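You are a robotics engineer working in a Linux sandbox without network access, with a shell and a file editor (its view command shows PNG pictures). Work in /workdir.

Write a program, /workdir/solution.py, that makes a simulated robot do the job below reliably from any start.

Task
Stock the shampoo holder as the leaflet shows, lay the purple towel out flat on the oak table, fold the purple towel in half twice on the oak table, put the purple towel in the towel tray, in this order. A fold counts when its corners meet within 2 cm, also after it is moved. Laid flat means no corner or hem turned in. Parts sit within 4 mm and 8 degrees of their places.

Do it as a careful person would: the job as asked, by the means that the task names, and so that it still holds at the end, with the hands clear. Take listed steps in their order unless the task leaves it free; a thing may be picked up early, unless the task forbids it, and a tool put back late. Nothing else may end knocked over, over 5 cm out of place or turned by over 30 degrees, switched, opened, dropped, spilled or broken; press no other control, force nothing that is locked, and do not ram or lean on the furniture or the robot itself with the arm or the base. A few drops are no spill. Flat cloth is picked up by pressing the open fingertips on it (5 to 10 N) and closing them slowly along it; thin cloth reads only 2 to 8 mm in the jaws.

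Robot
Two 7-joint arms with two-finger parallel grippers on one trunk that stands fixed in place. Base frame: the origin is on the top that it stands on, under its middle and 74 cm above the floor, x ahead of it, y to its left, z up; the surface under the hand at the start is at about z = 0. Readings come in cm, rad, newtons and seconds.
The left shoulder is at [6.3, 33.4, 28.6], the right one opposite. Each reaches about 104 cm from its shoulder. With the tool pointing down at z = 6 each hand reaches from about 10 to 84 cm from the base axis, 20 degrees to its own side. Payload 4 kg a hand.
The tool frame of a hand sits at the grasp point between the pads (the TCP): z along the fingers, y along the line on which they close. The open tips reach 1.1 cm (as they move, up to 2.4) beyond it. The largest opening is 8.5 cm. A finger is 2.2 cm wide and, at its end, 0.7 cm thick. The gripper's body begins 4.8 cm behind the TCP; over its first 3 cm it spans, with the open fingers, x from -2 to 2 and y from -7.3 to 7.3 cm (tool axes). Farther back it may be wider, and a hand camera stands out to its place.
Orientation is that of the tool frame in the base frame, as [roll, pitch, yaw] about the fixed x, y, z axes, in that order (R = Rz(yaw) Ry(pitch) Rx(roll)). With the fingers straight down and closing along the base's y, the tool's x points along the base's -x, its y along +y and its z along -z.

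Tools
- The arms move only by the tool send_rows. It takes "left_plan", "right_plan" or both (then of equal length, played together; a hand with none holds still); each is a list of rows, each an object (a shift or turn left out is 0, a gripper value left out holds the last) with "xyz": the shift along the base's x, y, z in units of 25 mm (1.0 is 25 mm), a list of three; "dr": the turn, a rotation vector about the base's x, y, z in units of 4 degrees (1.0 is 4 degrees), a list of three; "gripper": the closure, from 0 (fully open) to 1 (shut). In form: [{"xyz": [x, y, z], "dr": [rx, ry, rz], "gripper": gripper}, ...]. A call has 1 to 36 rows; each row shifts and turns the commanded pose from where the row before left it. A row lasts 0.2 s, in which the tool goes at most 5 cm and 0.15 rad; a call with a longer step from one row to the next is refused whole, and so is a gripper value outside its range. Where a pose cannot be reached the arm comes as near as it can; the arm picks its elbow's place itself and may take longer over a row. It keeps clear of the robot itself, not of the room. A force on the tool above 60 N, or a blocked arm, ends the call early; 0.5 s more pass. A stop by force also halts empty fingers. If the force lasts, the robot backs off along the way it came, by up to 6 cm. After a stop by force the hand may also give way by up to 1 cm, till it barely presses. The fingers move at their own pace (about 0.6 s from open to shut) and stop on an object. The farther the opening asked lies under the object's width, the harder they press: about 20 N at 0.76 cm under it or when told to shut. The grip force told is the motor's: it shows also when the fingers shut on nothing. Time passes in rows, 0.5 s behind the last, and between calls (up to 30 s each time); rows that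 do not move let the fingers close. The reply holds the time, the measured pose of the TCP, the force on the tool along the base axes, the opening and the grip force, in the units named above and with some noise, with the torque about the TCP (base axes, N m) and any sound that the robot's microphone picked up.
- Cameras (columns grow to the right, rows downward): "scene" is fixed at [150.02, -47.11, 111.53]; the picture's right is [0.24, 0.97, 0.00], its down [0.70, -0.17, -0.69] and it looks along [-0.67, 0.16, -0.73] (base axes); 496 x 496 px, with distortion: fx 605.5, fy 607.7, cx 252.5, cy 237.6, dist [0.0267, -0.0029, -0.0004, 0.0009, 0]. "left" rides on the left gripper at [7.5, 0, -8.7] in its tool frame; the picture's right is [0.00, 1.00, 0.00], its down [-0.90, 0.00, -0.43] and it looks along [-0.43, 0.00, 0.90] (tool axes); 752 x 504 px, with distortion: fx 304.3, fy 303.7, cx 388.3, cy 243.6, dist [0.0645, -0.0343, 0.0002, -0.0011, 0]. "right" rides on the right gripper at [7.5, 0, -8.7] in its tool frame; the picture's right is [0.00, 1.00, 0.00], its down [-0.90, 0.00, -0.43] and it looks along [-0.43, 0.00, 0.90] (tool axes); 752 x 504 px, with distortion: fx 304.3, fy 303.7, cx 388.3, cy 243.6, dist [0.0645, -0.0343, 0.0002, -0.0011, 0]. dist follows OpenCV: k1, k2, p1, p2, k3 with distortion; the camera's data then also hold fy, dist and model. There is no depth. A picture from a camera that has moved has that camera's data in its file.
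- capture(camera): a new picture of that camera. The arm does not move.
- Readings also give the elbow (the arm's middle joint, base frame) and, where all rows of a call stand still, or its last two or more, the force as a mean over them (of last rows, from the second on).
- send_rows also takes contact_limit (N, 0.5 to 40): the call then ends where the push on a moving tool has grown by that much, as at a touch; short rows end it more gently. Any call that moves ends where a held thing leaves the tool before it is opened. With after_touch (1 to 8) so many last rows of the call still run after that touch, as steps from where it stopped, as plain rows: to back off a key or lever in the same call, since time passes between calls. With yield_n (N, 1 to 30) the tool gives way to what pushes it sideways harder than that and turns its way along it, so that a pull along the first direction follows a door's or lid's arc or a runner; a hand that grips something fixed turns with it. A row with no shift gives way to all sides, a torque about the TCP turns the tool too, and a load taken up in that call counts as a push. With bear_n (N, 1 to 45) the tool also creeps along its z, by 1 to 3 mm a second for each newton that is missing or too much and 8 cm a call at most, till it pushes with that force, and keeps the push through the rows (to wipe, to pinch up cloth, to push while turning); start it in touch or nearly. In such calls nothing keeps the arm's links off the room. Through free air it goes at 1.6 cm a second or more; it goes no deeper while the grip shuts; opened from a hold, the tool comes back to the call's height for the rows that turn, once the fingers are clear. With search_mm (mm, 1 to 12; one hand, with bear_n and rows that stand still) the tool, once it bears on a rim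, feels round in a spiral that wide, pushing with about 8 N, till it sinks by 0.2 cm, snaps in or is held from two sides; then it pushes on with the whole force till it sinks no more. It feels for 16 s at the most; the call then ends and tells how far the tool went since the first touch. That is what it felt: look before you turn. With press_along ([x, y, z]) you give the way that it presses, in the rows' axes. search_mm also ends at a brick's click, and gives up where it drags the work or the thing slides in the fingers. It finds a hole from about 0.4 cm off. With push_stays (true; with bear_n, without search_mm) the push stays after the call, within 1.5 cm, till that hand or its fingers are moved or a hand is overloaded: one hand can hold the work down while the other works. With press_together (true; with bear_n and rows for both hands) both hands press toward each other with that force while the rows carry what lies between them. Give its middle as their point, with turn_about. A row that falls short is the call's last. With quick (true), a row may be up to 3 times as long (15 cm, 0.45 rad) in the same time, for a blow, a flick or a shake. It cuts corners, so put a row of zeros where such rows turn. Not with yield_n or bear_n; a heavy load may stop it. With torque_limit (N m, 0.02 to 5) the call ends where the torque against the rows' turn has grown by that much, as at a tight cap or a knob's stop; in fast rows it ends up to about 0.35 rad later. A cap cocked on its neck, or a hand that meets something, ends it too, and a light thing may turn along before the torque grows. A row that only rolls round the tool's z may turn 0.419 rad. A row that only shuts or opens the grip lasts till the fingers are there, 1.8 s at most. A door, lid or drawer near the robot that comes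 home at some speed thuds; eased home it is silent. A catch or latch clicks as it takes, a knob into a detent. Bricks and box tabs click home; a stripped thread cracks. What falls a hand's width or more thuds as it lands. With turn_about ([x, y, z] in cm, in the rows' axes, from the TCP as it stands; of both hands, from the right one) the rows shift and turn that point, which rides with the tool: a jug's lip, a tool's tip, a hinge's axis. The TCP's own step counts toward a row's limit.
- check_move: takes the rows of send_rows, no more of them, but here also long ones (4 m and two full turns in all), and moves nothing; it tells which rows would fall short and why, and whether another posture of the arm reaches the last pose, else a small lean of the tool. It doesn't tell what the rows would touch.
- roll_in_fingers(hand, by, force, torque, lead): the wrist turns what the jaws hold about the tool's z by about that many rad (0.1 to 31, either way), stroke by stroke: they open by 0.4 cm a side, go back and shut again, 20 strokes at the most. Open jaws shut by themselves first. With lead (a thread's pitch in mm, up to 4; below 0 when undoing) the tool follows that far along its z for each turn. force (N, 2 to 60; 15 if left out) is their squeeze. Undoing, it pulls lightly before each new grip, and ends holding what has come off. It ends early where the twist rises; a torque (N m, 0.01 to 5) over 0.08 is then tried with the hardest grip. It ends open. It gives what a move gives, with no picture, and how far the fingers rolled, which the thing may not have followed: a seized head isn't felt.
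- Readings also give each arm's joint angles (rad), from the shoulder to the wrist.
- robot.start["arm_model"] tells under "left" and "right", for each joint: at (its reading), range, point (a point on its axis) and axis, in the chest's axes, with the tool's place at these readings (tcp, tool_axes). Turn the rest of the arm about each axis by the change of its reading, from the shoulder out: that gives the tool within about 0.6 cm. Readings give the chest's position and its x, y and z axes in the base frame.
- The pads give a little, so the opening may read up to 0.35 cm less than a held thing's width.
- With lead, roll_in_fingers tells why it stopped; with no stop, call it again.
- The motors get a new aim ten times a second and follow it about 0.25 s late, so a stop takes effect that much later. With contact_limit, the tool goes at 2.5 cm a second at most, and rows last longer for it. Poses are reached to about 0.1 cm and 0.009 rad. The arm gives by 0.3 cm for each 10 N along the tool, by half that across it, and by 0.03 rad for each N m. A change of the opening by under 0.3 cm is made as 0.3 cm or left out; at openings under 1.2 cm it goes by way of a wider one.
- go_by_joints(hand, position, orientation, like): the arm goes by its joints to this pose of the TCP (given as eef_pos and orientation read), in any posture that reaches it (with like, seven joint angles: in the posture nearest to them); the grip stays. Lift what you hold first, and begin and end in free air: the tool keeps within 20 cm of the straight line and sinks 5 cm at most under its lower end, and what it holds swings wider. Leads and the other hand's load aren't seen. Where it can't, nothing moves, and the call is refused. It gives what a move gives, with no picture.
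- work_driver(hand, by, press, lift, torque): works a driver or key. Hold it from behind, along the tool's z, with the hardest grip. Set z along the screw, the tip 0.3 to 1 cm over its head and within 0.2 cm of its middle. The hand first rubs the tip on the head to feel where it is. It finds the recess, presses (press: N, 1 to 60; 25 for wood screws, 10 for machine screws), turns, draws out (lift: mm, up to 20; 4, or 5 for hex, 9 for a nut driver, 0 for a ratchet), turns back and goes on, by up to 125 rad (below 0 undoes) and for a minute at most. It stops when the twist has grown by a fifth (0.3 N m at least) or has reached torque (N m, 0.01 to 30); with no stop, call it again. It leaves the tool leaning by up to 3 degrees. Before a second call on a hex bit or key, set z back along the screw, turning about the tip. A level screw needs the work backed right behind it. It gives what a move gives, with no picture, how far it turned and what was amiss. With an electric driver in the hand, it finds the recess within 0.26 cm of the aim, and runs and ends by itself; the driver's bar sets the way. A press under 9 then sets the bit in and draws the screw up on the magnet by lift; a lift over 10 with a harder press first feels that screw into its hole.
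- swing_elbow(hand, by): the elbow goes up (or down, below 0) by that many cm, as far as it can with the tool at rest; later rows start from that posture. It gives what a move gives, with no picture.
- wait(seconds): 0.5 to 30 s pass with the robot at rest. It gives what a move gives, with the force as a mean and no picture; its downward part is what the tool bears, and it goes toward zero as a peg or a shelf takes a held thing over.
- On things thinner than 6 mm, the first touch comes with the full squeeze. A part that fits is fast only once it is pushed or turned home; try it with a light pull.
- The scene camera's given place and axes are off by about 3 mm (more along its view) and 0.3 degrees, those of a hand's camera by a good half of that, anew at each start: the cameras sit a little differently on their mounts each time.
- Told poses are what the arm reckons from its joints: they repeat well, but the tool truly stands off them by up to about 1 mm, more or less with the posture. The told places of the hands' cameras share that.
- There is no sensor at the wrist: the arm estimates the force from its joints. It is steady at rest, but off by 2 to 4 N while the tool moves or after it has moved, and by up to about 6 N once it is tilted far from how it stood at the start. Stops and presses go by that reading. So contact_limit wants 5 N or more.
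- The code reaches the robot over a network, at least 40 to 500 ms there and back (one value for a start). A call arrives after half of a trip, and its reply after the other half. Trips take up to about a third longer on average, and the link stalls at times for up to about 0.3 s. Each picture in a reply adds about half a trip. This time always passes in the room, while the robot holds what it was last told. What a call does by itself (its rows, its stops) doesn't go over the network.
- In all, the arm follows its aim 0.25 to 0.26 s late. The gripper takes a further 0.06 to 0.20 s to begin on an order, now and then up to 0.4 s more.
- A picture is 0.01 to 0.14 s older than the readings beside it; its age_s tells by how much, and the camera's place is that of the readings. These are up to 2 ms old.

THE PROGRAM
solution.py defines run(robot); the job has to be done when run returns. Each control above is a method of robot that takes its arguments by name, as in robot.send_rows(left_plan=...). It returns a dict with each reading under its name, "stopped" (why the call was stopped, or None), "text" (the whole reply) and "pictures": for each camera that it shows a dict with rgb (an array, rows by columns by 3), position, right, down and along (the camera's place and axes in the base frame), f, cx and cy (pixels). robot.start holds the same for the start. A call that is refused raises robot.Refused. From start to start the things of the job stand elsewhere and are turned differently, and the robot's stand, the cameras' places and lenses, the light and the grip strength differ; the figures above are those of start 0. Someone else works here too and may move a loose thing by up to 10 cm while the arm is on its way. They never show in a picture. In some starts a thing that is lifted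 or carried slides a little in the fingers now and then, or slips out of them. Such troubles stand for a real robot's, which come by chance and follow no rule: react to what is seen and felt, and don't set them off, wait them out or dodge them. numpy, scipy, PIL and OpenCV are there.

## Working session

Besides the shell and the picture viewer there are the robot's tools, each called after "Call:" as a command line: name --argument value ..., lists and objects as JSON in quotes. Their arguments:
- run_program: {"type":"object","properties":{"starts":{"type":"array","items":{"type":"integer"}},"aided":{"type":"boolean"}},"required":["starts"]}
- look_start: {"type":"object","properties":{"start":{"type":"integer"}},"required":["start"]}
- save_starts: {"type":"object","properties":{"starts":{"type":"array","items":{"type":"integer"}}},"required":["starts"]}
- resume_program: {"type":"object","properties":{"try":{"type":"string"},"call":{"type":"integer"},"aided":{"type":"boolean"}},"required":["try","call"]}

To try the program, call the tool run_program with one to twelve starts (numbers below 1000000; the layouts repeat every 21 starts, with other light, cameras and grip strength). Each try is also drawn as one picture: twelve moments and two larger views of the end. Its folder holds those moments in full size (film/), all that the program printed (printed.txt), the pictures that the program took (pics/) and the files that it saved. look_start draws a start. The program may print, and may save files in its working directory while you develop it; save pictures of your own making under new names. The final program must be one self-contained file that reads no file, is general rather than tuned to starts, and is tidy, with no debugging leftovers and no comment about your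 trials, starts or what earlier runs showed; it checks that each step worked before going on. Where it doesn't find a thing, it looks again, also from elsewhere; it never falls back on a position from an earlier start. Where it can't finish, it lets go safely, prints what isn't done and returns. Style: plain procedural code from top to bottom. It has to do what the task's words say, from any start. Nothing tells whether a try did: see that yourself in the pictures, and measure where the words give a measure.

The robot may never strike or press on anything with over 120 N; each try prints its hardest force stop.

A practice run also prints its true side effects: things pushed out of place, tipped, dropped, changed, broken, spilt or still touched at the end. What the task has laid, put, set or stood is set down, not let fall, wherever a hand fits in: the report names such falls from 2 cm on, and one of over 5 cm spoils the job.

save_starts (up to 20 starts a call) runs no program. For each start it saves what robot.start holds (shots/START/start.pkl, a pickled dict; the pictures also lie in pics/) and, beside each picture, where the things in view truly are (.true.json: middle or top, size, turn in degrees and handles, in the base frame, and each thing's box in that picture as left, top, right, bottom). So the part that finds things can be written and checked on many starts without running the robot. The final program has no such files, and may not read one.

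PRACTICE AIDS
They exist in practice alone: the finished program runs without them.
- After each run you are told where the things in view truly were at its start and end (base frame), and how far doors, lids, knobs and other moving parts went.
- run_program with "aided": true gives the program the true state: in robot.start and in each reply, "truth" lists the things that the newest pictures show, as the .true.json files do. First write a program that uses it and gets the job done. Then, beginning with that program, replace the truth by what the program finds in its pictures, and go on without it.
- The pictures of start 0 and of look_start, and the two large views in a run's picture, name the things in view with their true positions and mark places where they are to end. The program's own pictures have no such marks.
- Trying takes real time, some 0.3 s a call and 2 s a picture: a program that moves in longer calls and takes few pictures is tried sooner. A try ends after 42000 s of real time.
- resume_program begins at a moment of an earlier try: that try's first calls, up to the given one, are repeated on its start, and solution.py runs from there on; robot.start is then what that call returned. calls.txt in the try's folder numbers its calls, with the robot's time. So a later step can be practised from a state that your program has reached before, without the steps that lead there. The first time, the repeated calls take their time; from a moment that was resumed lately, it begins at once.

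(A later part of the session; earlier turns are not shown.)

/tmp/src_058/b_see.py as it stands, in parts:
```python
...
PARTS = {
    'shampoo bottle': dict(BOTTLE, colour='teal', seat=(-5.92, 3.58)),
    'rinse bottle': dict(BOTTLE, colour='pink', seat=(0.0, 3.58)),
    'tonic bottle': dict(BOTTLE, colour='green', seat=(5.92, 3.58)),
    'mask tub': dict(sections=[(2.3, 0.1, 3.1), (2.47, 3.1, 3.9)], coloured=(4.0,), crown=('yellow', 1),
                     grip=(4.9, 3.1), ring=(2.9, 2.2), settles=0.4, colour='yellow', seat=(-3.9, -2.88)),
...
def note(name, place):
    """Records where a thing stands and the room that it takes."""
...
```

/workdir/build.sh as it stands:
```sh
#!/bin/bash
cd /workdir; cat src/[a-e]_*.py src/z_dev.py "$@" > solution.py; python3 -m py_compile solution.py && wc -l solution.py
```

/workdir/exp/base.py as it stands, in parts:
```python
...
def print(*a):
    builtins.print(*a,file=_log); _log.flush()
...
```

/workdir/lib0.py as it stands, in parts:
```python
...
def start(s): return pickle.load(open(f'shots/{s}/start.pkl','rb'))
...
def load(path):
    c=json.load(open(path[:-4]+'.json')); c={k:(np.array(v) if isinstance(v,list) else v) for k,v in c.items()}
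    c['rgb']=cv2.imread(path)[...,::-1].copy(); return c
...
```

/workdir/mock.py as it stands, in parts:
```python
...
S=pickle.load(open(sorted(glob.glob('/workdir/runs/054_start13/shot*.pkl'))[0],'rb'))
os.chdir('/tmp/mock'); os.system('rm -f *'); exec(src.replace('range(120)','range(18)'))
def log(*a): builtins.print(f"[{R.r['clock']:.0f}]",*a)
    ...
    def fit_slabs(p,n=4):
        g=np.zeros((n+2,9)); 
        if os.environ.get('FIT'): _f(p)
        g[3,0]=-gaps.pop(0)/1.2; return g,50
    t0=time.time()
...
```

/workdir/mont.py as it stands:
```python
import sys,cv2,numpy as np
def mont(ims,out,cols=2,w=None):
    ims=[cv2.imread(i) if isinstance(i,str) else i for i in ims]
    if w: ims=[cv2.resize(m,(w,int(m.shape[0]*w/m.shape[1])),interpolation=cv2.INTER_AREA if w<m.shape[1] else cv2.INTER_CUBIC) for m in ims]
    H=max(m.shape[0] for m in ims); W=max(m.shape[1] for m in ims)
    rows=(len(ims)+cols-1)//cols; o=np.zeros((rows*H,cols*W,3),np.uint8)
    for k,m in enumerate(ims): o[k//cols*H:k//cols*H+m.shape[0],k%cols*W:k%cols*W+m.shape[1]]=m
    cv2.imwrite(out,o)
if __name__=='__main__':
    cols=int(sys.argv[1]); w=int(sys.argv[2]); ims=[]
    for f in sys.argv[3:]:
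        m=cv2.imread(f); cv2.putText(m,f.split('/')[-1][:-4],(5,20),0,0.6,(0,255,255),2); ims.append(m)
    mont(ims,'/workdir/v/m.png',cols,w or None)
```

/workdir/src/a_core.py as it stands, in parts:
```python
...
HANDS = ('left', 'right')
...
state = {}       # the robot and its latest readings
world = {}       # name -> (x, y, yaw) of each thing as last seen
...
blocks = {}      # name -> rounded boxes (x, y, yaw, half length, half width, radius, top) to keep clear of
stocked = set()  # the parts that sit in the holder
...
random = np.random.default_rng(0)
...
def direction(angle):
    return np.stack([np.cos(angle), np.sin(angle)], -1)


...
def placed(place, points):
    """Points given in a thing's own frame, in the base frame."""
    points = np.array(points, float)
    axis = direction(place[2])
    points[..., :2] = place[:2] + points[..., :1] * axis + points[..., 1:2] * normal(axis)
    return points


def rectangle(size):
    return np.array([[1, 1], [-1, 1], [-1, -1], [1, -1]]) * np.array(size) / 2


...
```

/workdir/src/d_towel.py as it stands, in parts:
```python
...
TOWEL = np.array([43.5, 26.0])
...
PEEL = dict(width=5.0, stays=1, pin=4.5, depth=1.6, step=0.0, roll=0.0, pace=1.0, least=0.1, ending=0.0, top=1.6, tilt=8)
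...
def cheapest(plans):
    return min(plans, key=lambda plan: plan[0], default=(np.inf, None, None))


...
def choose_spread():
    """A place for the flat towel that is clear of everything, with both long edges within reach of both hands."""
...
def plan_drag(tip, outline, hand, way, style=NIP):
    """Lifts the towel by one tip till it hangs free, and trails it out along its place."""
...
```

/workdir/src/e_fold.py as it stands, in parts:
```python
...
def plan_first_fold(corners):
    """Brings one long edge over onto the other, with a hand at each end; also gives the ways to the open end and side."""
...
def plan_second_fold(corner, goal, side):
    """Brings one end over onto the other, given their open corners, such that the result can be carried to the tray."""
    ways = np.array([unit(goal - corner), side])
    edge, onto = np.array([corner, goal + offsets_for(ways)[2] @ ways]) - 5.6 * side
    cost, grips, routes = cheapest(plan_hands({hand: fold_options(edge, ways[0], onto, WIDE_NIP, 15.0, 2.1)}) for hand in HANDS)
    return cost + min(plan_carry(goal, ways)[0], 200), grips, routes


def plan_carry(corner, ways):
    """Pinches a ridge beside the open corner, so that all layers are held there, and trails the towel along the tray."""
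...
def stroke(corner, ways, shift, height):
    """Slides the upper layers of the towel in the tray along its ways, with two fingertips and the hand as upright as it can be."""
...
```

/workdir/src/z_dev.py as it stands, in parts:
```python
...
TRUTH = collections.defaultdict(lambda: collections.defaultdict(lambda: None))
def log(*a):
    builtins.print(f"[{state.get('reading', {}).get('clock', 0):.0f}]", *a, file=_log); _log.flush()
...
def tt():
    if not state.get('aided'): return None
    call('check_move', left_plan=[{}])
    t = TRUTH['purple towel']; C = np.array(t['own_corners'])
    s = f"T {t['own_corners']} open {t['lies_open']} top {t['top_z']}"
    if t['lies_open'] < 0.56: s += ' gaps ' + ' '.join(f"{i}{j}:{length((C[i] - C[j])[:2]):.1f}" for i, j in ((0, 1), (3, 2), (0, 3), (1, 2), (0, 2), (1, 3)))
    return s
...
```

```bash
cd /workdir && sed -i '/^from collections import Counter$/d' src/a_core.py && sed -i "s/range(120)/range(160)/; s/return g,50/return g,np.full(4,50.)/" mock.py && python3 mock.py 19 14 2>&1 | grep -v "shot\|view\|elbow" | cut -c1-170 | head -120
```

```text
[840] spread [0.16, 35.13, 37.47, 1.56]
[840]    > 1 
[841] towel [72.75, 50.59, 3.13] [20.06, 14.99] area 0.262 1 None
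[841] sizes [[19.95, 19.95], [14.92, 14.86]] 0.986 tray 2.5
[841] STAGE 0
[841] tips [(0.93, [82.6, 42.9]), (0.97, [82.8, 57.9]), (0.93, [62.8, 58.2]), (0.98, [62.7, 43.2])]
[841] pairs [] inf
[841] drag -36.7
[843]    > 3 
[843] pinch left [62.7, 45.0] [1.0, 0.0] tilt -0.0 shift -0.05 1.0
[844]    > 5 
[846]    > 6 
[849]    > 7 
[849]    shut True -0.1 1.8 [1.5, 1.7, -1.6]
[857]    > 8 
[864]    > 9 
[864]    laid [1.8] None
[867]    > 10 
[869]    > 11 
[869] towel [35.13, 37.45, 1.56] [39.98, 16.98] area 0.593 1 None
[869] sizes [[39.75, 39.75], [16.8, 16.8]] 0.988 tray -31.46
[869] STAGE 0
[869] tips [(0.98, [43.4, 17.5]), (0.98, [43.7, 57.3]), (0.97, [26.9, 57.4]), (0.96, [26.6, 17.6])]
[869] pairs [(1.39, [43.4, 17.5], [43.7, 57.3]), (1.35, [26.9, 57.4], [26.6, 17.6]), (1.11, [43.4, 17.5], [26.9, 57.4]), (1.09, [43.7, 57.3], [26.6, 17.6])] -34.7
[873]    > 13 
[873] pinch left [43.7, 55.5] [-1.0, -0.0] tilt -0.0 shift -0.1 1.0
[874]    > 15 
[876]    > 16 
[879]    > 17 
[879]    shut True -0.1 1.8 [1.5, 1.7, -1.6]
[883]    > 18 
[886]    > 19 
[886] pinch right [43.4, 19.3] [-1.0, 0.0] tilt -0.0 shift -0.15 1.0
[887]    > 21 
[890]    > 22 
[893]    > 23 
[893]    shut True -0.1 1.8 [1.5, -0.9, -1.2]
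[897]    > 24 
[897]    hang [[1.5, 1.7, -1.6], [1.5, -0.9, -1.2]] None
[900]    > 25 
[900]    taut True 41.5 [[1.5, 1.7, -1.6], [1.5, -0.9, -1.2]] None
[905]    > 26 
[905]    laid [1.8, 1.8] None
[907]    > 27 
[911]    > 28 
[913]    > 29 
[916]    > 30 
[917] towel [35.15, 37.5, 1.56] [43.5, 25.97] area 0.99 1 None
[917] sizes [[43.35, 43.35], [25.8, 25.8]] 0.991 tray -35.95
[917] flat? [[43.35, 25.8], [43.35, 25.8]] -0.05 [0.98, 0.98, 0.97, 0.97]
[917] STAGE 1
[917] flat? [[43.35, 25.8], [43.35, 25.8]] -0.05 [0.98, 0.98, 0.97, 0.97]
[917] plan F1 7.2
[919]    > 32 
[920] pinch left [22.4, 57.4] [1.0, -0.01] tilt -0.2 shift -0.1 1.0
[921]    > 34 
[923]    > 35 
[926]    > 36 
[926]    shut True -0.1 1.8 [1.5, 1.7, -1.6]
[930]    > 37 
[933]    > 38 
[933] pinch right [22.1, 17.7] [1.0, -0.01] tilt -0.0 shift -0.1 1.0
[934]    > 40 
[936]    > 41 
[939]    > 42 
[939]    shut True -0.1 1.8 [1.5, -0.9, -1.2]
[941]    > 43 
[941]    left behind 0.0 1.0 1.8 None
[941]    left behind 0.0 1.0 1.8 None
[944]    > 46 
[944]    laid [1.8, 1.8] None
[947]    > 47 
[950]    > 48 
[953]    > 49 
[956]    > 50 
[956] towel [41.63, 37.43, 1.56] [43.43, 12.98] area 0.492 1 None
[956] sizes [[43.35, 43.35], [12.82, 12.9]] 0.988 tray -25.31
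[956] STAGE 2
[956] plan F2 12.8
[959]    > 52 
[959] pinch left [42.3, 15.8] [0.01, 1.0] tilt -0.0 shift -0.15 1.0
[960]    > 54 
[962]    > 55 
[967]    > 56 
[967]    shut True -0.2 1.8 [1.5, 1.7, -1.6]
[969]    > 57 
[969]    left behind 0.0 1.0 1.8 None
[974]    > 59 
[974]    laid [1.8] None
[976]    > 60 
[978]    > 61 
[978] towel [41.7, 48.28, 1.56] [21.97, 13.15] area 0.252 1 None
[978] sizes [[21.87, 21.76], [13.05, 13.05]] 0.984 tray -23.07
[978] STAGE 3
[980]    > 63 
[982]    > 65 
[984]    > 67 
[987]    > 69 
[989]    > 71 
[989] CORNERS table 
[989] offsets [[0.35, 0.0], [0.4, 0.15], [0.38, 0.03]]
[989] UNFOLD
[992]    > 73 
[992] pinch left [48.3, 57.4] [-1.0, 0.01] tilt -0.0 shift -0.05 1.0
[993]    > 75 
[994]    > 76 
[998]    > 77 
[998]    shut True 1.6 1.8 [1.5, 1.7, -1.6]
[1006]    > 78 
[1012]    > 79 
[1012]    laid [1.8] None
[1014]    > 80 
[1016]    > 81 
[1016] towel [35.13, 37.45, 1.56] [39.98, 16.98] area 0.593 1 None
[1016] sizes [[39.75, 39.75], [16.8, 16.8]] 0.988 tray -31.46
[1016] STAGE 0
[1016] tips [(0.98, [43.4, 17.5]), (0.98, [43.7, 57.3]), (0.97, [26.9, 57.4]), (0.96, [26.6, 17.6])]
[1016] pairs [(1.39, [43.4, 17.5], [43.7, 57.3]), (1.35, [26.9, 57.4], [26.6, 17.6]), (1.11, [43.4, 17.5], [26.9, 57.4]), (1.09, [43.7, 57.3], [26.6, 17.6])] -34.7
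[1020]    > 83 
[1020] pinch left [43.7, 55.5] [-1.0, -0.0] tilt -0.0 shift -0.1 1.0
```

```bash
cd /workdir && python3 mock.py 19 14 2>&1 | grep "STAGE\|STROKE\|UNFOLD\|OK\|Error\|TROUBLE\|File\|plan " | cut -c1-150 | head -70; cat > t_pl.py <<'EOF'
from dev import *
import dev
dev.log=lambda *a:None
f=lambda x:' '.join(f'{a:5.1f}' for a in np.ravel(x))
W=pickle.load(open('worlds.pkl','rb'))
for k in map(int,sys.argv[1:]):
    state.clear(); world.clear(); world.update(W[k]['world']); blocks.clear(); blocks.update(W[k]['blocks']); state.update(reading=W[k]['reading']); stocked.update(PARTS); note('holder',world['holder'])
    choose_spread(); C=placed(world['spread'],rectangle(TOWEL))
    c,g,r,ways=plan_first_fold(C)
    t=lambda r,i:f([np.arcsin(r[h][i][1][2,0]) for h in r])
    P=C@ways.T; a=np.array([P[:,0].min(),P[:,1].max()])@ways; b=P.max(0)@ways
    c2,g2,r2=plan_second_fold(a,b,ways[1]); c3,g3,r3,laid=plan_carry(b,ways)
    tip=(1,0,b,-ways); c4=cheapest(plan_drag(tip,np.array([b-(11,6)@ways]),h,w,PEEL) for h in HANDS for w in (1,-1))[0]
    b=world['tray'][:2]+(9.5,6.5)@laid; tip=(1,0,b,-laid); c5=cheapest(plan_drag(tip,np.array([b-(11,6)@laid]),h,w,PEEL) for h in HANDS for w in (1,-1))[0]
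    print(k,f(world['spread']),'F1',f(c),t(r,0),'F2',f(c2),list(g2),t(r2,0),t(r2,-1),'carry',f(c3),list(g3),t(r3,0),t(r3,-1),'unfold',f([c4,c5]),flush=True)
EOF
(python3 t_pl.py 0 3 4 5 7 14 16 17 18 20 > /tmp/o1 &  python3 t_pl.py 1 2 6 8 9 10 11 12 13 15 19 > /tmp/o2; wait); cat /tmp/o1 /tmp/o2
```

```text
[841] STAGE 0
[869] STAGE 0
[917] STAGE 1
[917] plan F1 7.2
[956] STAGE 2
[956] plan F2 12.8
[978] STAGE 3
[989] UNFOLD
[1016] STAGE 0
[1064] STAGE 1
[1064] plan F1 7.2
[1104] STAGE 2
[1104] plan F2 12.8
[1126] STAGE 3
[1140] plan carry 10.8 [[1.0, -0.01], [-0.01, -1.0]]
[1176] STAGE 4
[1176] plan tug 1.9
[1194] STAGE 4
[1209] STROKE [2.1, 0.0] 2.1 left [-0.4, 0.0] 5.1 [[1.0, -0.012], [-0.012, -1.0]] None
[1238] OK 19 26.515822887420654
[805] STAGE 0
[833] STAGE 0
[876] STAGE 1
[876] plan F1 13.3
[912] STAGE 2
[912] plan F2 14.7
[934] STAGE 3
[952] UNFOLD
[986] STAGE 0
[1029] STAGE 1
[1029] plan F1 13.3
[1066] STAGE 2
[1066] plan F2 13.6
[1090] STAGE 3
[1147] plan carry 7.8 [[0.71, 0.71], [0.71, -0.71]]
[1201] STAGE 4
[1201] plan tug 6.8
[1234] STAGE 4
[1247] STROKE [2.1, 0.0] 2.1 right [0.0, 0.0] 4.3 [[0.707, 0.707], [0.707, -0.707]] None
[1284] OK 14 28.269261837005615
0  43.6  -7.7   2.4 F1   3.5  -0.0  -0.0 F2   6.6 ['right']  -0.0  -0.0 carry   4.6 ['right']  -0.0  -0.0 unfold   2.0   1.0
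3  33.6  -9.5   0.8 F1   8.6  -0.0  -0.4 F2   6.1 ['left']  -0.0  -0.0 carry   4.1 ['right']  -0.0  -0.0 unfold   1.8   3.2
4  43.3  -6.6   2.4 F1   4.3  -0.0  -0.0 F2   7.1 ['right']  -0.0  -0.0 carry   4.8 ['right']  -0.0  -0.0 unfold   2.6   1.0
5  41.6 -10.5   2.2 F1   3.3  -0.0  -0.0 F2   6.6 ['right']  -0.0  -0.0 carry   4.6 ['right']  -0.0  -0.0 unfold   0.6   1.0
7  36.7 -10.7   0.8 F1   8.2  -0.2  -0.0 F2   7.4 ['left']  -0.0  -0.0 carry   4.5 ['right']  -0.0  -0.0 unfold   1.3   7.7
14  31.6  -8.2   0.8 F1  13.3  -0.0  -0.4 F2  14.8 ['left']  -0.0   0.2 carry   8.5 ['left']  -0.0  -0.4 unfold   3.8  11.4
16  31.7  -8.5   0.8 F1   9.1  -0.0  -0.4 F2   7.1 ['left']  -0.0  -0.0 carry   4.2 ['right']  -0.0  -0.0 unfold   1.6   3.0
17  41.1 -12.2   2.3 F1   3.3  -0.0  -0.0 F2   6.6 ['right']  -0.0  -0.0 carry   4.6 ['right']  -0.0  -0.0 unfold   0.6   1.0
18  41.4 -12.5   2.2 F1   3.3  -0.0  -0.0 F2   6.6 ['right']  -0.0  -0.0 carry   4.6 ['right']  -0.0  -0.0 unfold   0.6   1.0
20  43.8  -9.1   2.3 F1   3.1  -0.0  -0.0 F2   6.1 ['right']  -0.0  -0.0 carry   4.2 ['right']  -0.0  -0.0 unfold   1.9   1.0
1  30.5  39.0   1.6 F1   5.3  -0.2  -0.0 F2   8.7 ['left']  -0.0  -0.0 carry   6.7 ['left']  -0.0  -0.2 unfold   0.6   3.1
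2  30.8  40.0   1.6 F1   8.9  -0.2  -0.0 F2  15.9 ['left']  -0.0  -0.2 carry  11.9 ['left']  -0.0   0.2 unfold   2.3   3.6
6  30.3  36.8   1.6 F1   6.2  -0.2  -0.0 F2  10.4 ['left']  -0.0  -0.0 carry   8.4 ['left']  -0.0  -0.2 unfold   0.8   3.0
8  30.9  37.2   1.6 F1   5.7  -0.2  -0.0 F2   9.5 ['left']  -0.0  -0.0 carry   7.6 ['left']  -0.0  -0.2 unfold   0.6   3.0
9  33.5  43.3   1.5 F1   6.3  -0.2  -0.0 F2  11.1 ['left']  -0.0  -0.0 carry   9.1 ['left']  -0.0  -0.0 unfold   0.6   3.8
10  32.8  31.1   1.5 F1   5.4  -0.2  -0.0 F2   8.8 ['left']  -0.0  -0.0 carry   6.2 ['left']  -0.0  -0.0 unfold   1.2   2.7
11  30.8  39.2   1.6 F1   5.4  -0.2  -0.0 F2   9.0 ['left']  -0.0  -0.0 carry   7.0 ['left']  -0.0  -0.2 unfold   0.6   3.1
12  31.3  32.8   1.5 F1   5.1  -0.2  -0.0 F2   8.2 ['left']  -0.0  -0.0 carry   6.2 ['left']  -0.0  -0.0 unfold   1.0   2.9
13  31.0  40.0   1.6 F1   6.1  -0.2  -0.0 F2  10.7 ['left']  -0.0  -0.0 carry   8.7 ['left']  -0.0  -0.0 unfold   0.6   3.3
15  35.6  36.8   1.6 F1   6.9  -0.2  -0.0 F2  12.3 ['left']  -0.0  -0.0 carry  10.3 ['left']  -0.0  -0.0 unfold   0.6   5.7
19  35.1  38.8   1.6 F1   7.2  -0.2  -0.0 F2  12.8 ['left']  -0.0  -0.0 carry  10.8 ['left']  -0.0   0.2 unfold   0.6   5.5
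```

```bash
cd /workdir && cat > exp/r5.py <<'EOF'

LIMIT = 1500
class Timeout(BaseException): pass
_obs = observe_towel
def observe_towel(*a):
    if state['reading']['clock'] > LIMIT and (not a or a[0] < 1.0) or state['reading']['clock'] > LIMIT + 130: raise Timeout()
    return _obs(*a)
_unfold = unfold
def unfold(outline):
    if state['reading']['clock'] > LIMIT - 150: raise Timeout()
    _unfold(outline)
_settle = settle_in_tray
def settle_in_tray(outline):
    good = _settle(outline)
    log('SETTLED', good, tt())
    for z in dice.permutation([1.2, 1.5, 1.8, 2.35])[:3]:
        shift = 2.0 * direction(dice.integers(8) * np.pi / 4)
        for sign in (1, -1):
            with suppress(Trouble):
                corner = np.array(TRUTH['purple towel']['own_corners'])[:, :2].mean(0) + (0.5, 0.3) @ state['ways']
                stroke(corner, state['ways'], sign * shift, float(z))
    return False
_run1 = run
def run(robot):
    global dice
    dice = np.random.default_rng(int(abs(robot.start['left_eef_pos'][0]) * 1000))
    try: _run1(robot)
    except Timeout: log('TIMEOUT')
    except Exception: log(traceback.format_exc())
EOF
./build.sh exp/r5.py; rm -rf /tmp/src_059; cp -r src /tmp/src_059; df -h /workdir | tail -1
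```

```text
2218 solution.py
/dev/vda        252G   10G   72G  13% /
```

Call:
run_program --starts '[189,190,191,192,194,196,198,199,201,203,204,207]' --aided true

```text
start 189: the program ran to its end; ended at 1475 s after 768 calls; force stops 0; side effects: none; picture: runs/059_start189/film.png
truly, at the start (base frame, cm): shampoo holder middle [52.1, -43.3, 1.5], turned 18.0 degrees; small shampoo bottle middle [47.0, -20.2, 5.8], turned -91.0 degrees; small rinse bottle middle [83.6, -37.1, 5.8], turned -33.0 degrees; scalp tonic bottle middle [71.3, -24.8, 5.8], turned -2.0 degrees; small mask tub middle [71.7, -48.1, 2.1], turned 42.0 degrees; scalp brush middle [57.2, -13.7, 2.4], turned 52.0 degrees; purple towel middle [29.9, -10.4, 2.1], its own corners [[32.3, -7.9, 0.3], [40.0, -11.4, 2.7], [38.8, -13.5, 4.5], [15.0, -20.2, 0.8]], 31% lying open; oak table top [28.8, -22.1, 0.0], turned 135.0 degrees; towel tray top [15.9, 16.6, 0.5], turned 135.0 degrees; shampoo holder leaflet middle [34.9, -60.6, 13.3], turned 129.0 degrees
truly, at the end (base frame, cm): shampoo holder middle [52.1, -43.4, 1.5], turned 18.0 degrees; small shampoo bottle middle [45.3, -41.9, 6.6], turned -119.0 degrees; small rinse bottle middle [51.0, -39.9, 6.6], turned 149.0 degrees; scalp tonic bottle middle [56.8, -38.1, 6.6], turned 147.0 degrees; small mask tub middle [49.4, -47.4, 2.9], turned 117.0 degrees; scalp brush middle [56.8, -45.1, 3.2], turned 82.0 degrees; purple towel middle [40.6, 5.5, 1.2], its own corners [[36.8, 17.1, 1.7], [38.8, 17.1, 1.4], [37.8, 17.4, 0.3], [37.9, 17.6, 0.9]], 26% lying open; oak table top [28.8, -22.1, 0.0], turned 135.0 degrees; towel tray top [16.3, 16.5, 0.5], turned 134.0 degrees; towel tray middle [16.3, 16.5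, 1.1], turned 134.0 degrees; shampoo holder leaflet middle [34.9, -60.6, 13.3], turned 129.0 degrees

start 190: the program ran to its end; ended at 1410 s after 737 calls; force stops 0; side effects: none; picture: runs/059_start190/film.png
truly, at the start (base frame, cm): shampoo holder middle [50.1, -29.2, 1.5], turned -70.0 degrees; small shampoo bottle middle [71.2, -28.0, 5.8], turned 10.0 degrees; small rinse bottle middle [64.3, -33.6, 5.8], turned 174.0 degrees; scalp tonic bottle middle [46.9, -13.5, 5.8], turned 113.0 degrees; small mask tub middle [64.9, -45.0, 2.1], turned -85.0 degrees; scalp brush middle [76.7, -3.6, 2.4], turned -68.0 degrees; purple towel middle [64.3, 11.5, 2.1], its own corners [[67.2, 12.3, 0.3], [72.4, 5.2, 2.8], [70.3, 4.5, 4.1], [46.3, 11.0, 0.7]], 31% lying open; oak table top [49.8, 9.0, 0.0], turned 90.0 degrees; towel tray top [68.0, 45.5, 0.5], turned 90.0 degrees; shampoo holder leaflet middle [27.8, -25.0, 13.3], turned 94.0 degrees
truly, at the end (base frame, cm): shampoo holder middle [49.8, -29.4, 1.5], turned -69.0 degrees; small shampoo bottle middle [51.1, -22.5, 6.6], turned -122.0 degrees; small rinse bottle middle [53.1, -28.1, 6.6], turned -111.0 degrees; scalp tonic bottle middle [55.2, -33.8, 6.6], turned 158.0 degrees; small mask tub middle [45.7, -26.8, 2.9], turned -70.0 degrees; scalp brush middle [48.4, -34.1, 3.2], turned -9.0 degrees; purple towel middle [51.2, -3.2, 1.2], its own corners [[46.0, -14.5, 0.8], [45.4, -13.4, 0.3], [46.5, -13.5, 2.2], [45.5, -14.7, 1.3]], 27% lying open; oak table top [49.8, 9.0, 0.0], turned 90.0 degrees; towel tray top [68.0, 45.5, 0.5], turned 90.0 degrees; shampoo holder leaflet middle [27.8, -25.0, 13.3], turned 94.0 degrees

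start 191: the program ran to its end; ended at 1523 s after 738 calls; force stops 0; side effects: none; picture: runs/059_start191/film.png
truly, at the start (base frame, cm): shampoo holder middle [57.8, -24.8, 1.5], turned -141.0 degrees; small shampoo bottle middle [62.6, -3.7, 5.8], turned 175.0 degrees; small rinse bottle middle [73.7, -34.7, 5.8], turned -20.0 degrees; scalp tonic bottle middle [49.6, 1.6, 5.8], turned -165.0 degrees; small mask tub middle [75.1, -11.6, 2.1], turned 146.0 degrees; scalp brush middle [75.5, -25.8, 2.4], turned 100.0 degrees; purple towel middle [59.7, 17.1, 2.2], its own corners [[63.6, 16.7, 0.3], [65.7, 8.3, 2.5], [63.6, 8.0, 3.9], [42.9, 22.4, 0.7]], 29% lying open; oak table top [49.8, 19.0, 0.0], turned 90.0 degrees; towel tray top [68.0, 55.5, 0.5], turned 90.0 degrees; shampoo holder leaflet middle [33.6, -8.6, 13.3], turned 92.0 degrees
truly, at the end (base frame, cm): shampoo holder middle [57.8, -24.8, 1.5], turned -141.0 degrees; small shampoo bottle middle [64.7, -23.8, 6.6], turned 160.0 degrees; small rinse bottle middle [60.1, -27.6, 6.6], turned -20.0 degrees; scalp tonic bottle middle [55.4, -31.4, 6.6], turned -120.0 degrees; small mask tub middle [59.0, -20.2, 2.9], turned 70.0 degrees; scalp brush middle [53.0, -25.3, 3.2], turned 40.0 degrees; purple towel middle [22.6, 29.1, 1.2], its own corners [[16.3, 18.8, 0.4], [16.0, 18.6, 1.0], [15.7, 19.0, 1.5], [15.8, 20.3, 2.0]], 26% lying open; oak table top [49.8, 19.0, 0.0], turned 90.0 degrees; towel tray top [68.0, 55.5, 0.5], turned 90.0 degrees; shampoo holder leaflet middle [34.5, -8.4, 13.3], turned 90.0 degrees

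start 192: the program ran to its end; ended at 1408 s after 712 calls; force stops 0; side effects: none; picture: runs/059_start192/film.png
truly, at the start (base frame, cm): shampoo holder middle [46.1, -39.5, 1.5], turned -41.0 degrees; small shampoo bottle middle [38.5, -26.0, 5.8], turned -22.0 degrees; small rinse bottle middle [59.9, -26.4, 5.8], turned -144.0 degrees; scalp tonic bottle middle [61.8, -13.5, 5.8], turned 25.0 degrees; small mask tub middle [66.1, -19.6, 2.1], turned 158.0 degrees; scalp brush middle [80.1, -25.4, 2.4], turned -63.0 degrees; purple towel middle [42.6, -11.5, 2.1], its own corners [[45.6, -9.1, 0.3], [53.1, -13.6, 3.4], [51.7, -15.4, 4.5], [27.6, -20.3, 0.7]], 29% lying open; oak table top [28.8, -22.1, 0.0], turned 135.0 degrees; towel tray top [15.9, 16.6, 0.5], turned 135.0 degrees; shampoo holder leaflet middle [37.4, -62.4, 13.3], turned 127.0 degrees
truly, at the end (base frame, cm): shampoo holder middle [46.1, -39.6, 1.5], turned -41.0 degrees; small shampoo bottle middle [44.0, -32.9, 6.6], turned -36.0 degrees; small rinse bottle middle [48.5, -36.8, 6.6], turned -54.0 degrees; scalp tonic bottle middle [52.9, -40.7, 6.6], turned 70.0 degrees; small mask tub middle [41.3, -39.3, 2.9], turned 147.0 degrees; scalp brush middle [47.2, -44.4, 3.2], turned -17.0 degrees; purple towel middle [16.5, 16.1, 1.6], its own corners [[27.6, 20.3, 0.8], [28.1, 21.4, 1.5], [27.9, 20.2, 1.9], [27.3, 19.2, 2.6]], 26% lying open; oak table top [28.8, -22.1, 0.0], turned 135.0 degrees; towel tray top [15.9, 16.6, 0.5], turned 135.0 degrees; towel tray middle [15.9, 16.6, 1.1], turned 135.0 degrees

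start 194: the program ran to its end; ended at 930 s after 529 calls; force stops 0; side effects: none; picture: runs/059_start194/film.png
truly, at the start (base frame, cm): shampoo holder middle [52.4, -45.7, 1.5], turned -53.0 degrees; small shampoo bottle middle [55.8, -24.9, 5.8], turned 27.0 degrees; small rinse bottle middle [48.6, -19.8, 5.8], turned -9.0 degrees; scalp tonic bottle middle [67.2, -37.4, 5.8], turned -55.0 degrees; small mask tub middle [72.4, -47.6, 2.1], turned -179.0 degrees; scalp brush middle [59.9, -17.5, 2.4], turned -56.0 degrees; purple towel middle [38.2, -17.8, 2.2], its own corners [[39.0, -14.9, 0.3], [48.2, -14.0, 1.9], [47.4, -15.5, 5.0], [30.4, -33.6, 0.8]], 30% lying open; oak table top [28.8, -22.1, 0.0], turned 135.0 degrees; towel tray top [15.9, 16.6, 0.5], turned 135.0 degrees; shampoo holder leaflet middle [26.0, -55.1, 13.3], turned 136.0 degrees; towel tray middle [15.9, 16.6, 1.1], turned 135.0 degrees
truly, at the end (base frame, cm): shampoo holder middle [52.0, -45.4, 1.5], turned -51.0 degrees; small shampoo bottle middle [51.1, -38.3, 6.6], turned -48.0 degrees; small rinse bottle middle [54.8, -43.2, 6.6], turned 51.0 degrees; scalp tonic bottle middle [58.7, -47.8, 6.6], turned 36.0 degrees; small mask tub middle [43.0, -54.6, 2.4], turned -81.0 degrees; scalp brush middle [59.9, -17.5, 2.4], turned -56.0 degrees; purple towel middle [38.2, -17.8, 2.2], its own corners [[39.0, -14.9, 0.3], [48.2, -14.0, 1.9], [47.4, -15.5, 5.0], [30.4, -33.6, 0.8]], 30% lying open; oak table top [28.8, -22.1, 0.0], turned 135.0 degrees; towel tray top [15.9, 16.6, 0.5], turned 135.0 degrees; shampoo holder leaflet middle [26.0, -55.1, 13.3], turned 136.0 degrees
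Stopped, since a part would not go into its seat. Not done: stocking the shampoo holder; laying out the purple towel, folding it twice and putting it in the tray; checking that the holder is still stocked

start 196: the program ran to its end; ended at 1503 s after 676 calls; force stops 0; side effects: none; picture: runs/059_start196/film.png
truly, at the start (base frame, cm): shampoo holder middle [48.9, -38.9, 1.5], turned -13.0 degrees; small shampoo bottle middle [64.0, -28.7, 5.8], turned 175.0 degrees; small rinse bottle middle [55.0, -10.0, 5.8], turned -41.0 degrees; scalp tonic bottle middle [75.5, -28.3, 5.8], turned -164.0 degrees; small mask tub middle [60.0, -22.0, 2.1], turned -137.0 degrees; scalp brush middle [82.2, -33.8, 2.4], turned 76.0 degrees; purple towel middle [40.6, -11.9, 2.1], its own corners [[41.3, -8.4, 0.3], [50.4, -7.9, 2.7], [50.2, -10.0, 4.5], [31.6, -27.0, 0.7]], 29% lying open; oak table top [28.8, -22.1, 0.0], turned 135.0 degrees; towel tray top [15.9, 16.6, 0.5], turned 135.0 degrees; shampoo holder leaflet middle [34.7, -56.8, 13.3], turned 136.0 degrees
truly, at the end (base frame, cm): shampoo holder middle [48.9, -38.9, 1.5], turned -13.0 degrees; small shampoo bottle middle [43.9, -34.0, 6.6], turned 130.0 degrees; small rinse bottle middle [49.8, -35.4, 6.6], turned 64.0 degrees; scalp tonic bottle middle [55.6, -36.7, 6.6], turned -26.0 degrees; small mask tub middle [44.4, -40.8, 2.9], turned -96.0 degrees; scalp brush middle [52.1, -42.6, 3.2], turned 106.0 degrees; purple towel middle [30.0, -5.9, 0.6], its own corners [[44.7, 4.9, 0.3], [51.4, 4.8, 0.3], [25.6, -29.4, 0.3], [5.9, -12.3, 1.7]], 77% lying open; oak table top [28.8, -22.1, 0.0], turned 135.0 degrees; towel tray top [15.9, 16.6, 0.5], turned 135.0 degrees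; towel tray middle [15.9, 16.6, 1.1], turned 135.0 degrees

start 198: the program ran to its end; ended at 1554 s after 747 calls; force stops 0; side effects: none; picture: runs/059_start198/film.png
truly, at the start (base frame, cm): shampoo holder middle [55.1, -7.7, 1.5], turned -173.0 degrees; small shampoo bottle middle [80.9, -20.1, 5.8], turned 145.0 degrees; small rinse bottle middle [68.6, -23.3, 5.8], turned 115.0 degrees; scalp tonic bottle middle [64.9, -34.2, 5.8], turned 108.0 degrees; small mask tub middle [68.9, -1.9, 2.1], turned -178.0 degrees; scalp brush middle [77.1, -29.9, 2.4], turned 63.0 degrees; purple towel middle [61.9, 10.2, 2.0], its own corners [[65.3, 10.2, 0.3], [67.9, 2.0, 2.8], [66.5, 2.3, 4.6], [45.0, 14.5, 0.8]], 31% lying open; oak table top [49.8, 14.0, 0.0], turned 90.0 degrees; towel tray top [68.0, 50.5, 0.5], turned 90.0 degrees; towel tray middle [68.0, 50.5, 1.1], turned 90.0 degrees; shampoo holder leaflet middle [27.1, -6.5, 13.3], turned 90.0 degrees
truly, at the end (base frame, cm): shampoo holder middle [55.1, -7.7, 1.5], turned -173.0 degrees; small shampoo bottle middle [61.4, -10.6, 6.6], turned 85.0 degrees; small rinse bottle middle [55.4, -11.4, 6.6], turned -110.0 degrees; scalp tonic bottle middle [49.7, -12.1, 6.6], turned -102.0 degrees; small mask tub middle [58.6, -4.5, 2.9], turned 77.0 degrees; scalp brush middle [50.6, -5.3, 3.2], turned -93.0 degrees; purple towel middle [38.9, 54.8, 1.2], its own corners [[44.9, 65.6, 0.9], [45.7, 64.6, 0.4], [45.7, 64.3, 2.1], [45.5, 65.5, 1.5]], 28% lying open; oak table top [49.8, 14.0, 0.0], turned 90.0 degrees; towel tray top [68.0, 50.5, 0.5], turned 90.0 degrees; towel tray middle [68.0, 50.5, 1.1], turned 90.0 degrees

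start 199: the program ran to its end; ended at 1352 s after 668 calls; force stops 0; side effects: none; picture: runs/059_start199/film.png
truly, at the start (base frame, cm): shampoo holder middle [50.8, -27.5, 1.5], turned 178.0 degrees; small shampoo bottle middle [71.0, -54.4, 5.8], turned 102.0 degrees; small rinse bottle middle [71.0, -37.8, 5.8], turned -63.0 degrees; scalp tonic bottle middle [85.0, -29.6, 5.8], turned -78.0 degrees; small mask tub middle [63.1, -14.8, 2.1], turned -160.0 degrees; scalp brush middle [70.9, -27.8, 2.4], turned -139.0 degrees; purple towel middle [64.5, 3.7, 2.1], its own corners [[68.3, 3.8, 0.3], [71.1, -4.7, 3.2], [68.5, -5.1, 4.4], [47.8, 8.6, 0.7]], 29% lying open; oak table top [49.7, -1.0, 0.0], turned 90.0 degrees; towel tray top [68.0, 35.5, 0.5], turned 90.0 degrees; shampoo holder leaflet middle [29.1, -20.1, 13.3], turned 91.0 degrees; towel tray middle [68.0, 35.5, 1.1], turned 90.0 degrees
truly, at the end (base frame, cm): shampoo holder middle [50.8, -27.6, 1.5], turned 178.0 degrees; small shampoo bottle middle [56.5, -31.4, 6.6], turned 177.0 degrees; small rinse bottle middle [50.8, -31.2, 6.6], turned 103.0 degrees; scalp tonic bottle middle [44.7, -30.8, 6.6], turned -124.0 degrees; small mask tub middle [55.0, -24.8, 2.9], turned 47.0 degrees; scalp brush middle [46.8, -24.5, 3.2], turned 100.0 degrees; purple towel middle [68.4, 35.5, 1.7], its own corners [[77.2, 28.8, 2.3], [79.1, 29.4, 1.7], [79.5, 30.2, 1.4], [77.9, 29.9, 0.7]], 25% lying open; oak table top [49.7, -1.0, 0.0], turned 90.0 degrees; towel tray middle [68.0, 35.5, 1.1], turned 90.0 degrees

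start 201: the program ran to its end; ended at 1535 s after 740 calls; force stops 0; side effects: none; picture: runs/059_start201/film.png
truly, at the start (base frame, cm): shampoo holder middle [49.7, -35.6, 1.5], turned -96.0 degrees; small shampoo bottle middle [50.4, -16.1, 5.8], turned -6.0 degrees; small rinse bottle middle [67.3, -37.8, 5.8], turned -93.0 degrees; scalp tonic bottle middle [86.1, -24.5, 5.8], turned 149.0 degrees; small mask tub middle [67.5, -27.4, 2.1], turned 160.0 degrees; scalp brush middle [62.9, -52.2, 2.4], turned -82.0 degrees; purple towel middle [61.7, -3.5, 2.1], its own corners [[64.2, -1.7, 0.3], [71.9, -8.1, 1.2], [70.1, -8.3, 4.8], [45.5, -8.7, 0.7]], 29% lying open; oak table top [49.7, -1.0, 0.0], turned 90.0 degrees; towel tray top [68.0, 35.5, 0.5], turned 90.0 degrees; shampoo holder leaflet middle [28.3, -25.3, 13.3], turned 96.0 degrees; towel tray middle [68.0, 35.5, 1.1], turned 90.0 degrees
truly, at the end (base frame, cm): shampoo holder middle [49.7, -35.6, 1.5], turned -96.0 degrees; small shampoo bottle middle [53.8, -30.1, 6.6], turned -21.0 degrees; small rinse bottle middle [53.3, -35.9, 6.6], turned -47.0 degrees; scalp tonic bottle middle [52.6, -42.0, 6.6], turned -168.0 degrees; small mask tub middle [47.3, -31.2, 2.9], turned 69.0 degrees; scalp brush middle [46.4, -39.2, 3.2], turned 68.0 degrees; purple towel middle [40.0, 33.9, 0.7], its own corners [[47.7, 55.5, 1.8], [47.3, 54.7, 0.5], [43.9, 11.5, 0.8], [44.3, 12.0, 2.0]], 51% lying open; oak table top [49.7, -1.0, 0.0], turned 90.0 degrees; towel tray top [68.0, 35.5, 0.5], turned 90.0 degrees; towel tray middle [68.0, 35.5, 1.1], turned 90.0 degrees; shampoo holder leaflet middle [28.3, -25.3, 13.3], turned 96.0 degrees

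start 203: the program ran to its end; ended at 1515 s after 693 calls; force stops 0; side effects: none; picture: runs/059_start203/film.png
truly, at the start (base frame, cm): shampoo holder middle [49.3, -36.4, 1.5], turned -130.0 degrees; small shampoo bottle middle [46.3, -20.5, 5.8], turned -17.0 degrees; small rinse bottle middle [56.7, -19.2, 5.8], turned 105.0 degrees; scalp tonic bottle middle [69.3, -34.8, 5.8], turned 162.0 degrees; small mask tub middle [63.7, -25.8, 2.1], turned -153.0 degrees; scalp brush middle [76.0, -29.7, 2.4], turned 150.0 degrees; purple towel middle [30.8, -12.0, 2.2], its own corners [[32.0, -9.1, 0.3], [40.9, -9.1, 2.9], [40.0, -10.5, 4.4], [20.3, -26.2, 0.8]], 30% lying open; oak table top [28.8, -22.1, 0.0], turned 135.0 degrees; towel tray top [15.9, 16.6, 0.5], turned 135.0 degrees; shampoo holder leaflet middle [34.2, -57.1, 13.3], turned 124.0 degrees
truly, at the end (base frame, cm): shampoo holder middle [49.3, -36.4, 1.5], turned -130.0 degrees; small shampoo bottle middle [55.9, -34.2, 6.6], turned -46.0 degrees; small rinse bottle middle [52.1, -38.8, 6.6], turned 106.0 degrees; scalp tonic bottle middle [48.1, -43.3, 6.6], turned 177.0 degrees; small mask tub middle [49.6, -31.6, 2.9], turned 42.0 degrees; scalp brush middle [44.3, -37.6, 3.2], turned -74.0 degrees; purple towel middle [30.5, -10.2, 1.0], its own corners [[20.6, -19.7, 0.3], [23.5, -25.0, 1.3], [42.7, 7.3, 0.3], [46.8, 5.3, 1.1]], 46% lying open; oak table top [28.8, -22.1, 0.0], turned 135.0 degrees; towel tray top [15.9, 16.6, 0.5], turned 135.0 degrees; shampoo holder leaflet middle [34.2, -57.1, 13.3], turned 124.0 degrees; towel tray middle [15.9, 16.6, 1.1], turned 135.0 degrees

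start 204: the program ran to its end; ended at 1384 s after 624 calls; force stops 0; side effects: none; picture: runs/059_start204/film.png
truly, at the start (base frame, cm): shampoo holder middle [58.6, -35.8, 1.5], turned 5.0 degrees; small shampoo bottle middle [86.5, -22.2, 5.8], turned 2.0 degrees; small rinse bottle middle [71.3, -47.3, 5.8], turned -13.0 degrees; scalp tonic bottle middle [76.7, -30.5, 5.8], turned -22.0 degrees; small mask tub middle [75.8, -40.0, 2.1], turned 119.0 degrees; scalp brush middle [57.3, -15.6, 2.4], turned 60.0 degrees; purple towel middle [69.7, 7.9, 2.2], its own corners [[72.3, 7.9, 0.3], [76.9, -0.3, 2.6], [75.2, 0.3, 5.2], [52.4, 9.2, 0.8]], 31% lying open; oak table top [54.8, 4.0, 0.0], turned 90.0 degrees; towel tray top [73.0, 40.5, 0.5], turned 90.0 degrees; shampoo holder leaflet middle [33.2, -15.1, 13.3], turned 91.0 degrees
truly, at the end (base frame, cm): shampoo holder middle [58.4, -35.9, 1.5], turned 4.0 degrees; small shampoo bottle middle [52.3, -32.7, 6.6], turned -132.0 degrees; small rinse bottle middle [58.2, -32.3, 6.6], turned 152.0 degrees; scalp tonic bottle middle [64.2, -31.8, 6.6], turned 127.0 degrees; small mask tub middle [54.6, -39.4, 2.9], turned -132.0 degrees; scalp brush middle [62.5, -38.5, 3.2], turned 90.0 degrees; purple towel middle [72.7, 40.4, 1.8], its own corners [[83.2, 36.5, 2.5], [83.4, 36.4, 1.7], [84.2, 37.5, 0.9], [82.4, 34.0, 1.4]], 27% lying open; oak table top [54.8, 4.0, 0.0], turned 90.0 degrees; towel tray top [73.0, 40.5, 0.5], turned 90.0 degrees; towel tray middle [73.0, 40.5, 1.1], turned 90.0 degrees

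start 207: the program ran to its end; ended at 1578 s after 697 calls; force stops 0; side effects: none; picture: runs/059_start207/film.png
truly, at the start (base frame, cm): shampoo holder middle [58.5, -46.9, 1.5], turned -14.0 degrees; small shampoo bottle middle [52.6, -29.7, 5.8], turned -66.0 degrees; small rinse bottle middle [71.4, -17.2, 5.8], turned -135.0 degrees; scalp tonic bottle middle [48.1, -20.5, 5.8], turned -157.0 degrees; small mask tub middle [57.5, -8.9, 2.1], turned -178.0 degrees; scalp brush middle [76.1, -32.7, 2.4], turned 74.0 degrees; purple towel middle [36.4, -10.1, 2.0], its own corners [[38.9, -8.8, 0.3], [48.5, -11.6, 3.7], [44.6, -15.1, 3.6], [19.3, -13.9, 0.7]], 30% lying open; oak table top [28.8, -22.1, 0.0], turned 135.0 degrees; towel tray top [15.9, 16.6, 0.5], turned 135.0 degrees; shampoo holder leaflet middle [34.3, -54.0, 13.3], turned 136.0 degrees
truly, at the end (base frame, cm): shampoo holder middle [58.5, -46.9, 1.5], turned -14.0 degrees; small shampoo bottle middle [53.6, -41.9, 6.6], turned -96.0 degrees; small rinse bottle middle [59.3, -43.4, 6.6], turned -15.0 degrees; scalp tonic bottle middle [65.1, -44.9, 6.6], turned -52.0 degrees; small mask tub middle [53.9, -48.6, 2.9], turned -149.0 degrees; scalp brush middle [61.5, -50.8, 3.2], turned -31.0 degrees; purple towel middle [39.3, 1.9, 1.1], its own corners [[37.8, 13.7, 0.3], [37.3, 14.6, 0.9], [37.3, 14.4, 1.5], [36.8, 12.8, 2.4]], 27% lying open; oak table top [28.8, -22.1, 0.0], turned 135.0 degrees; towel tray top [15.9, 16.6, 0.5], turned 135.0 degrees; towel tray middle [15.9, 16.6, 1.1], turned 135.0 degrees; shampoo holder leaflet middle [34.3, -54.0, 13.3], turned 136.0 degrees
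```

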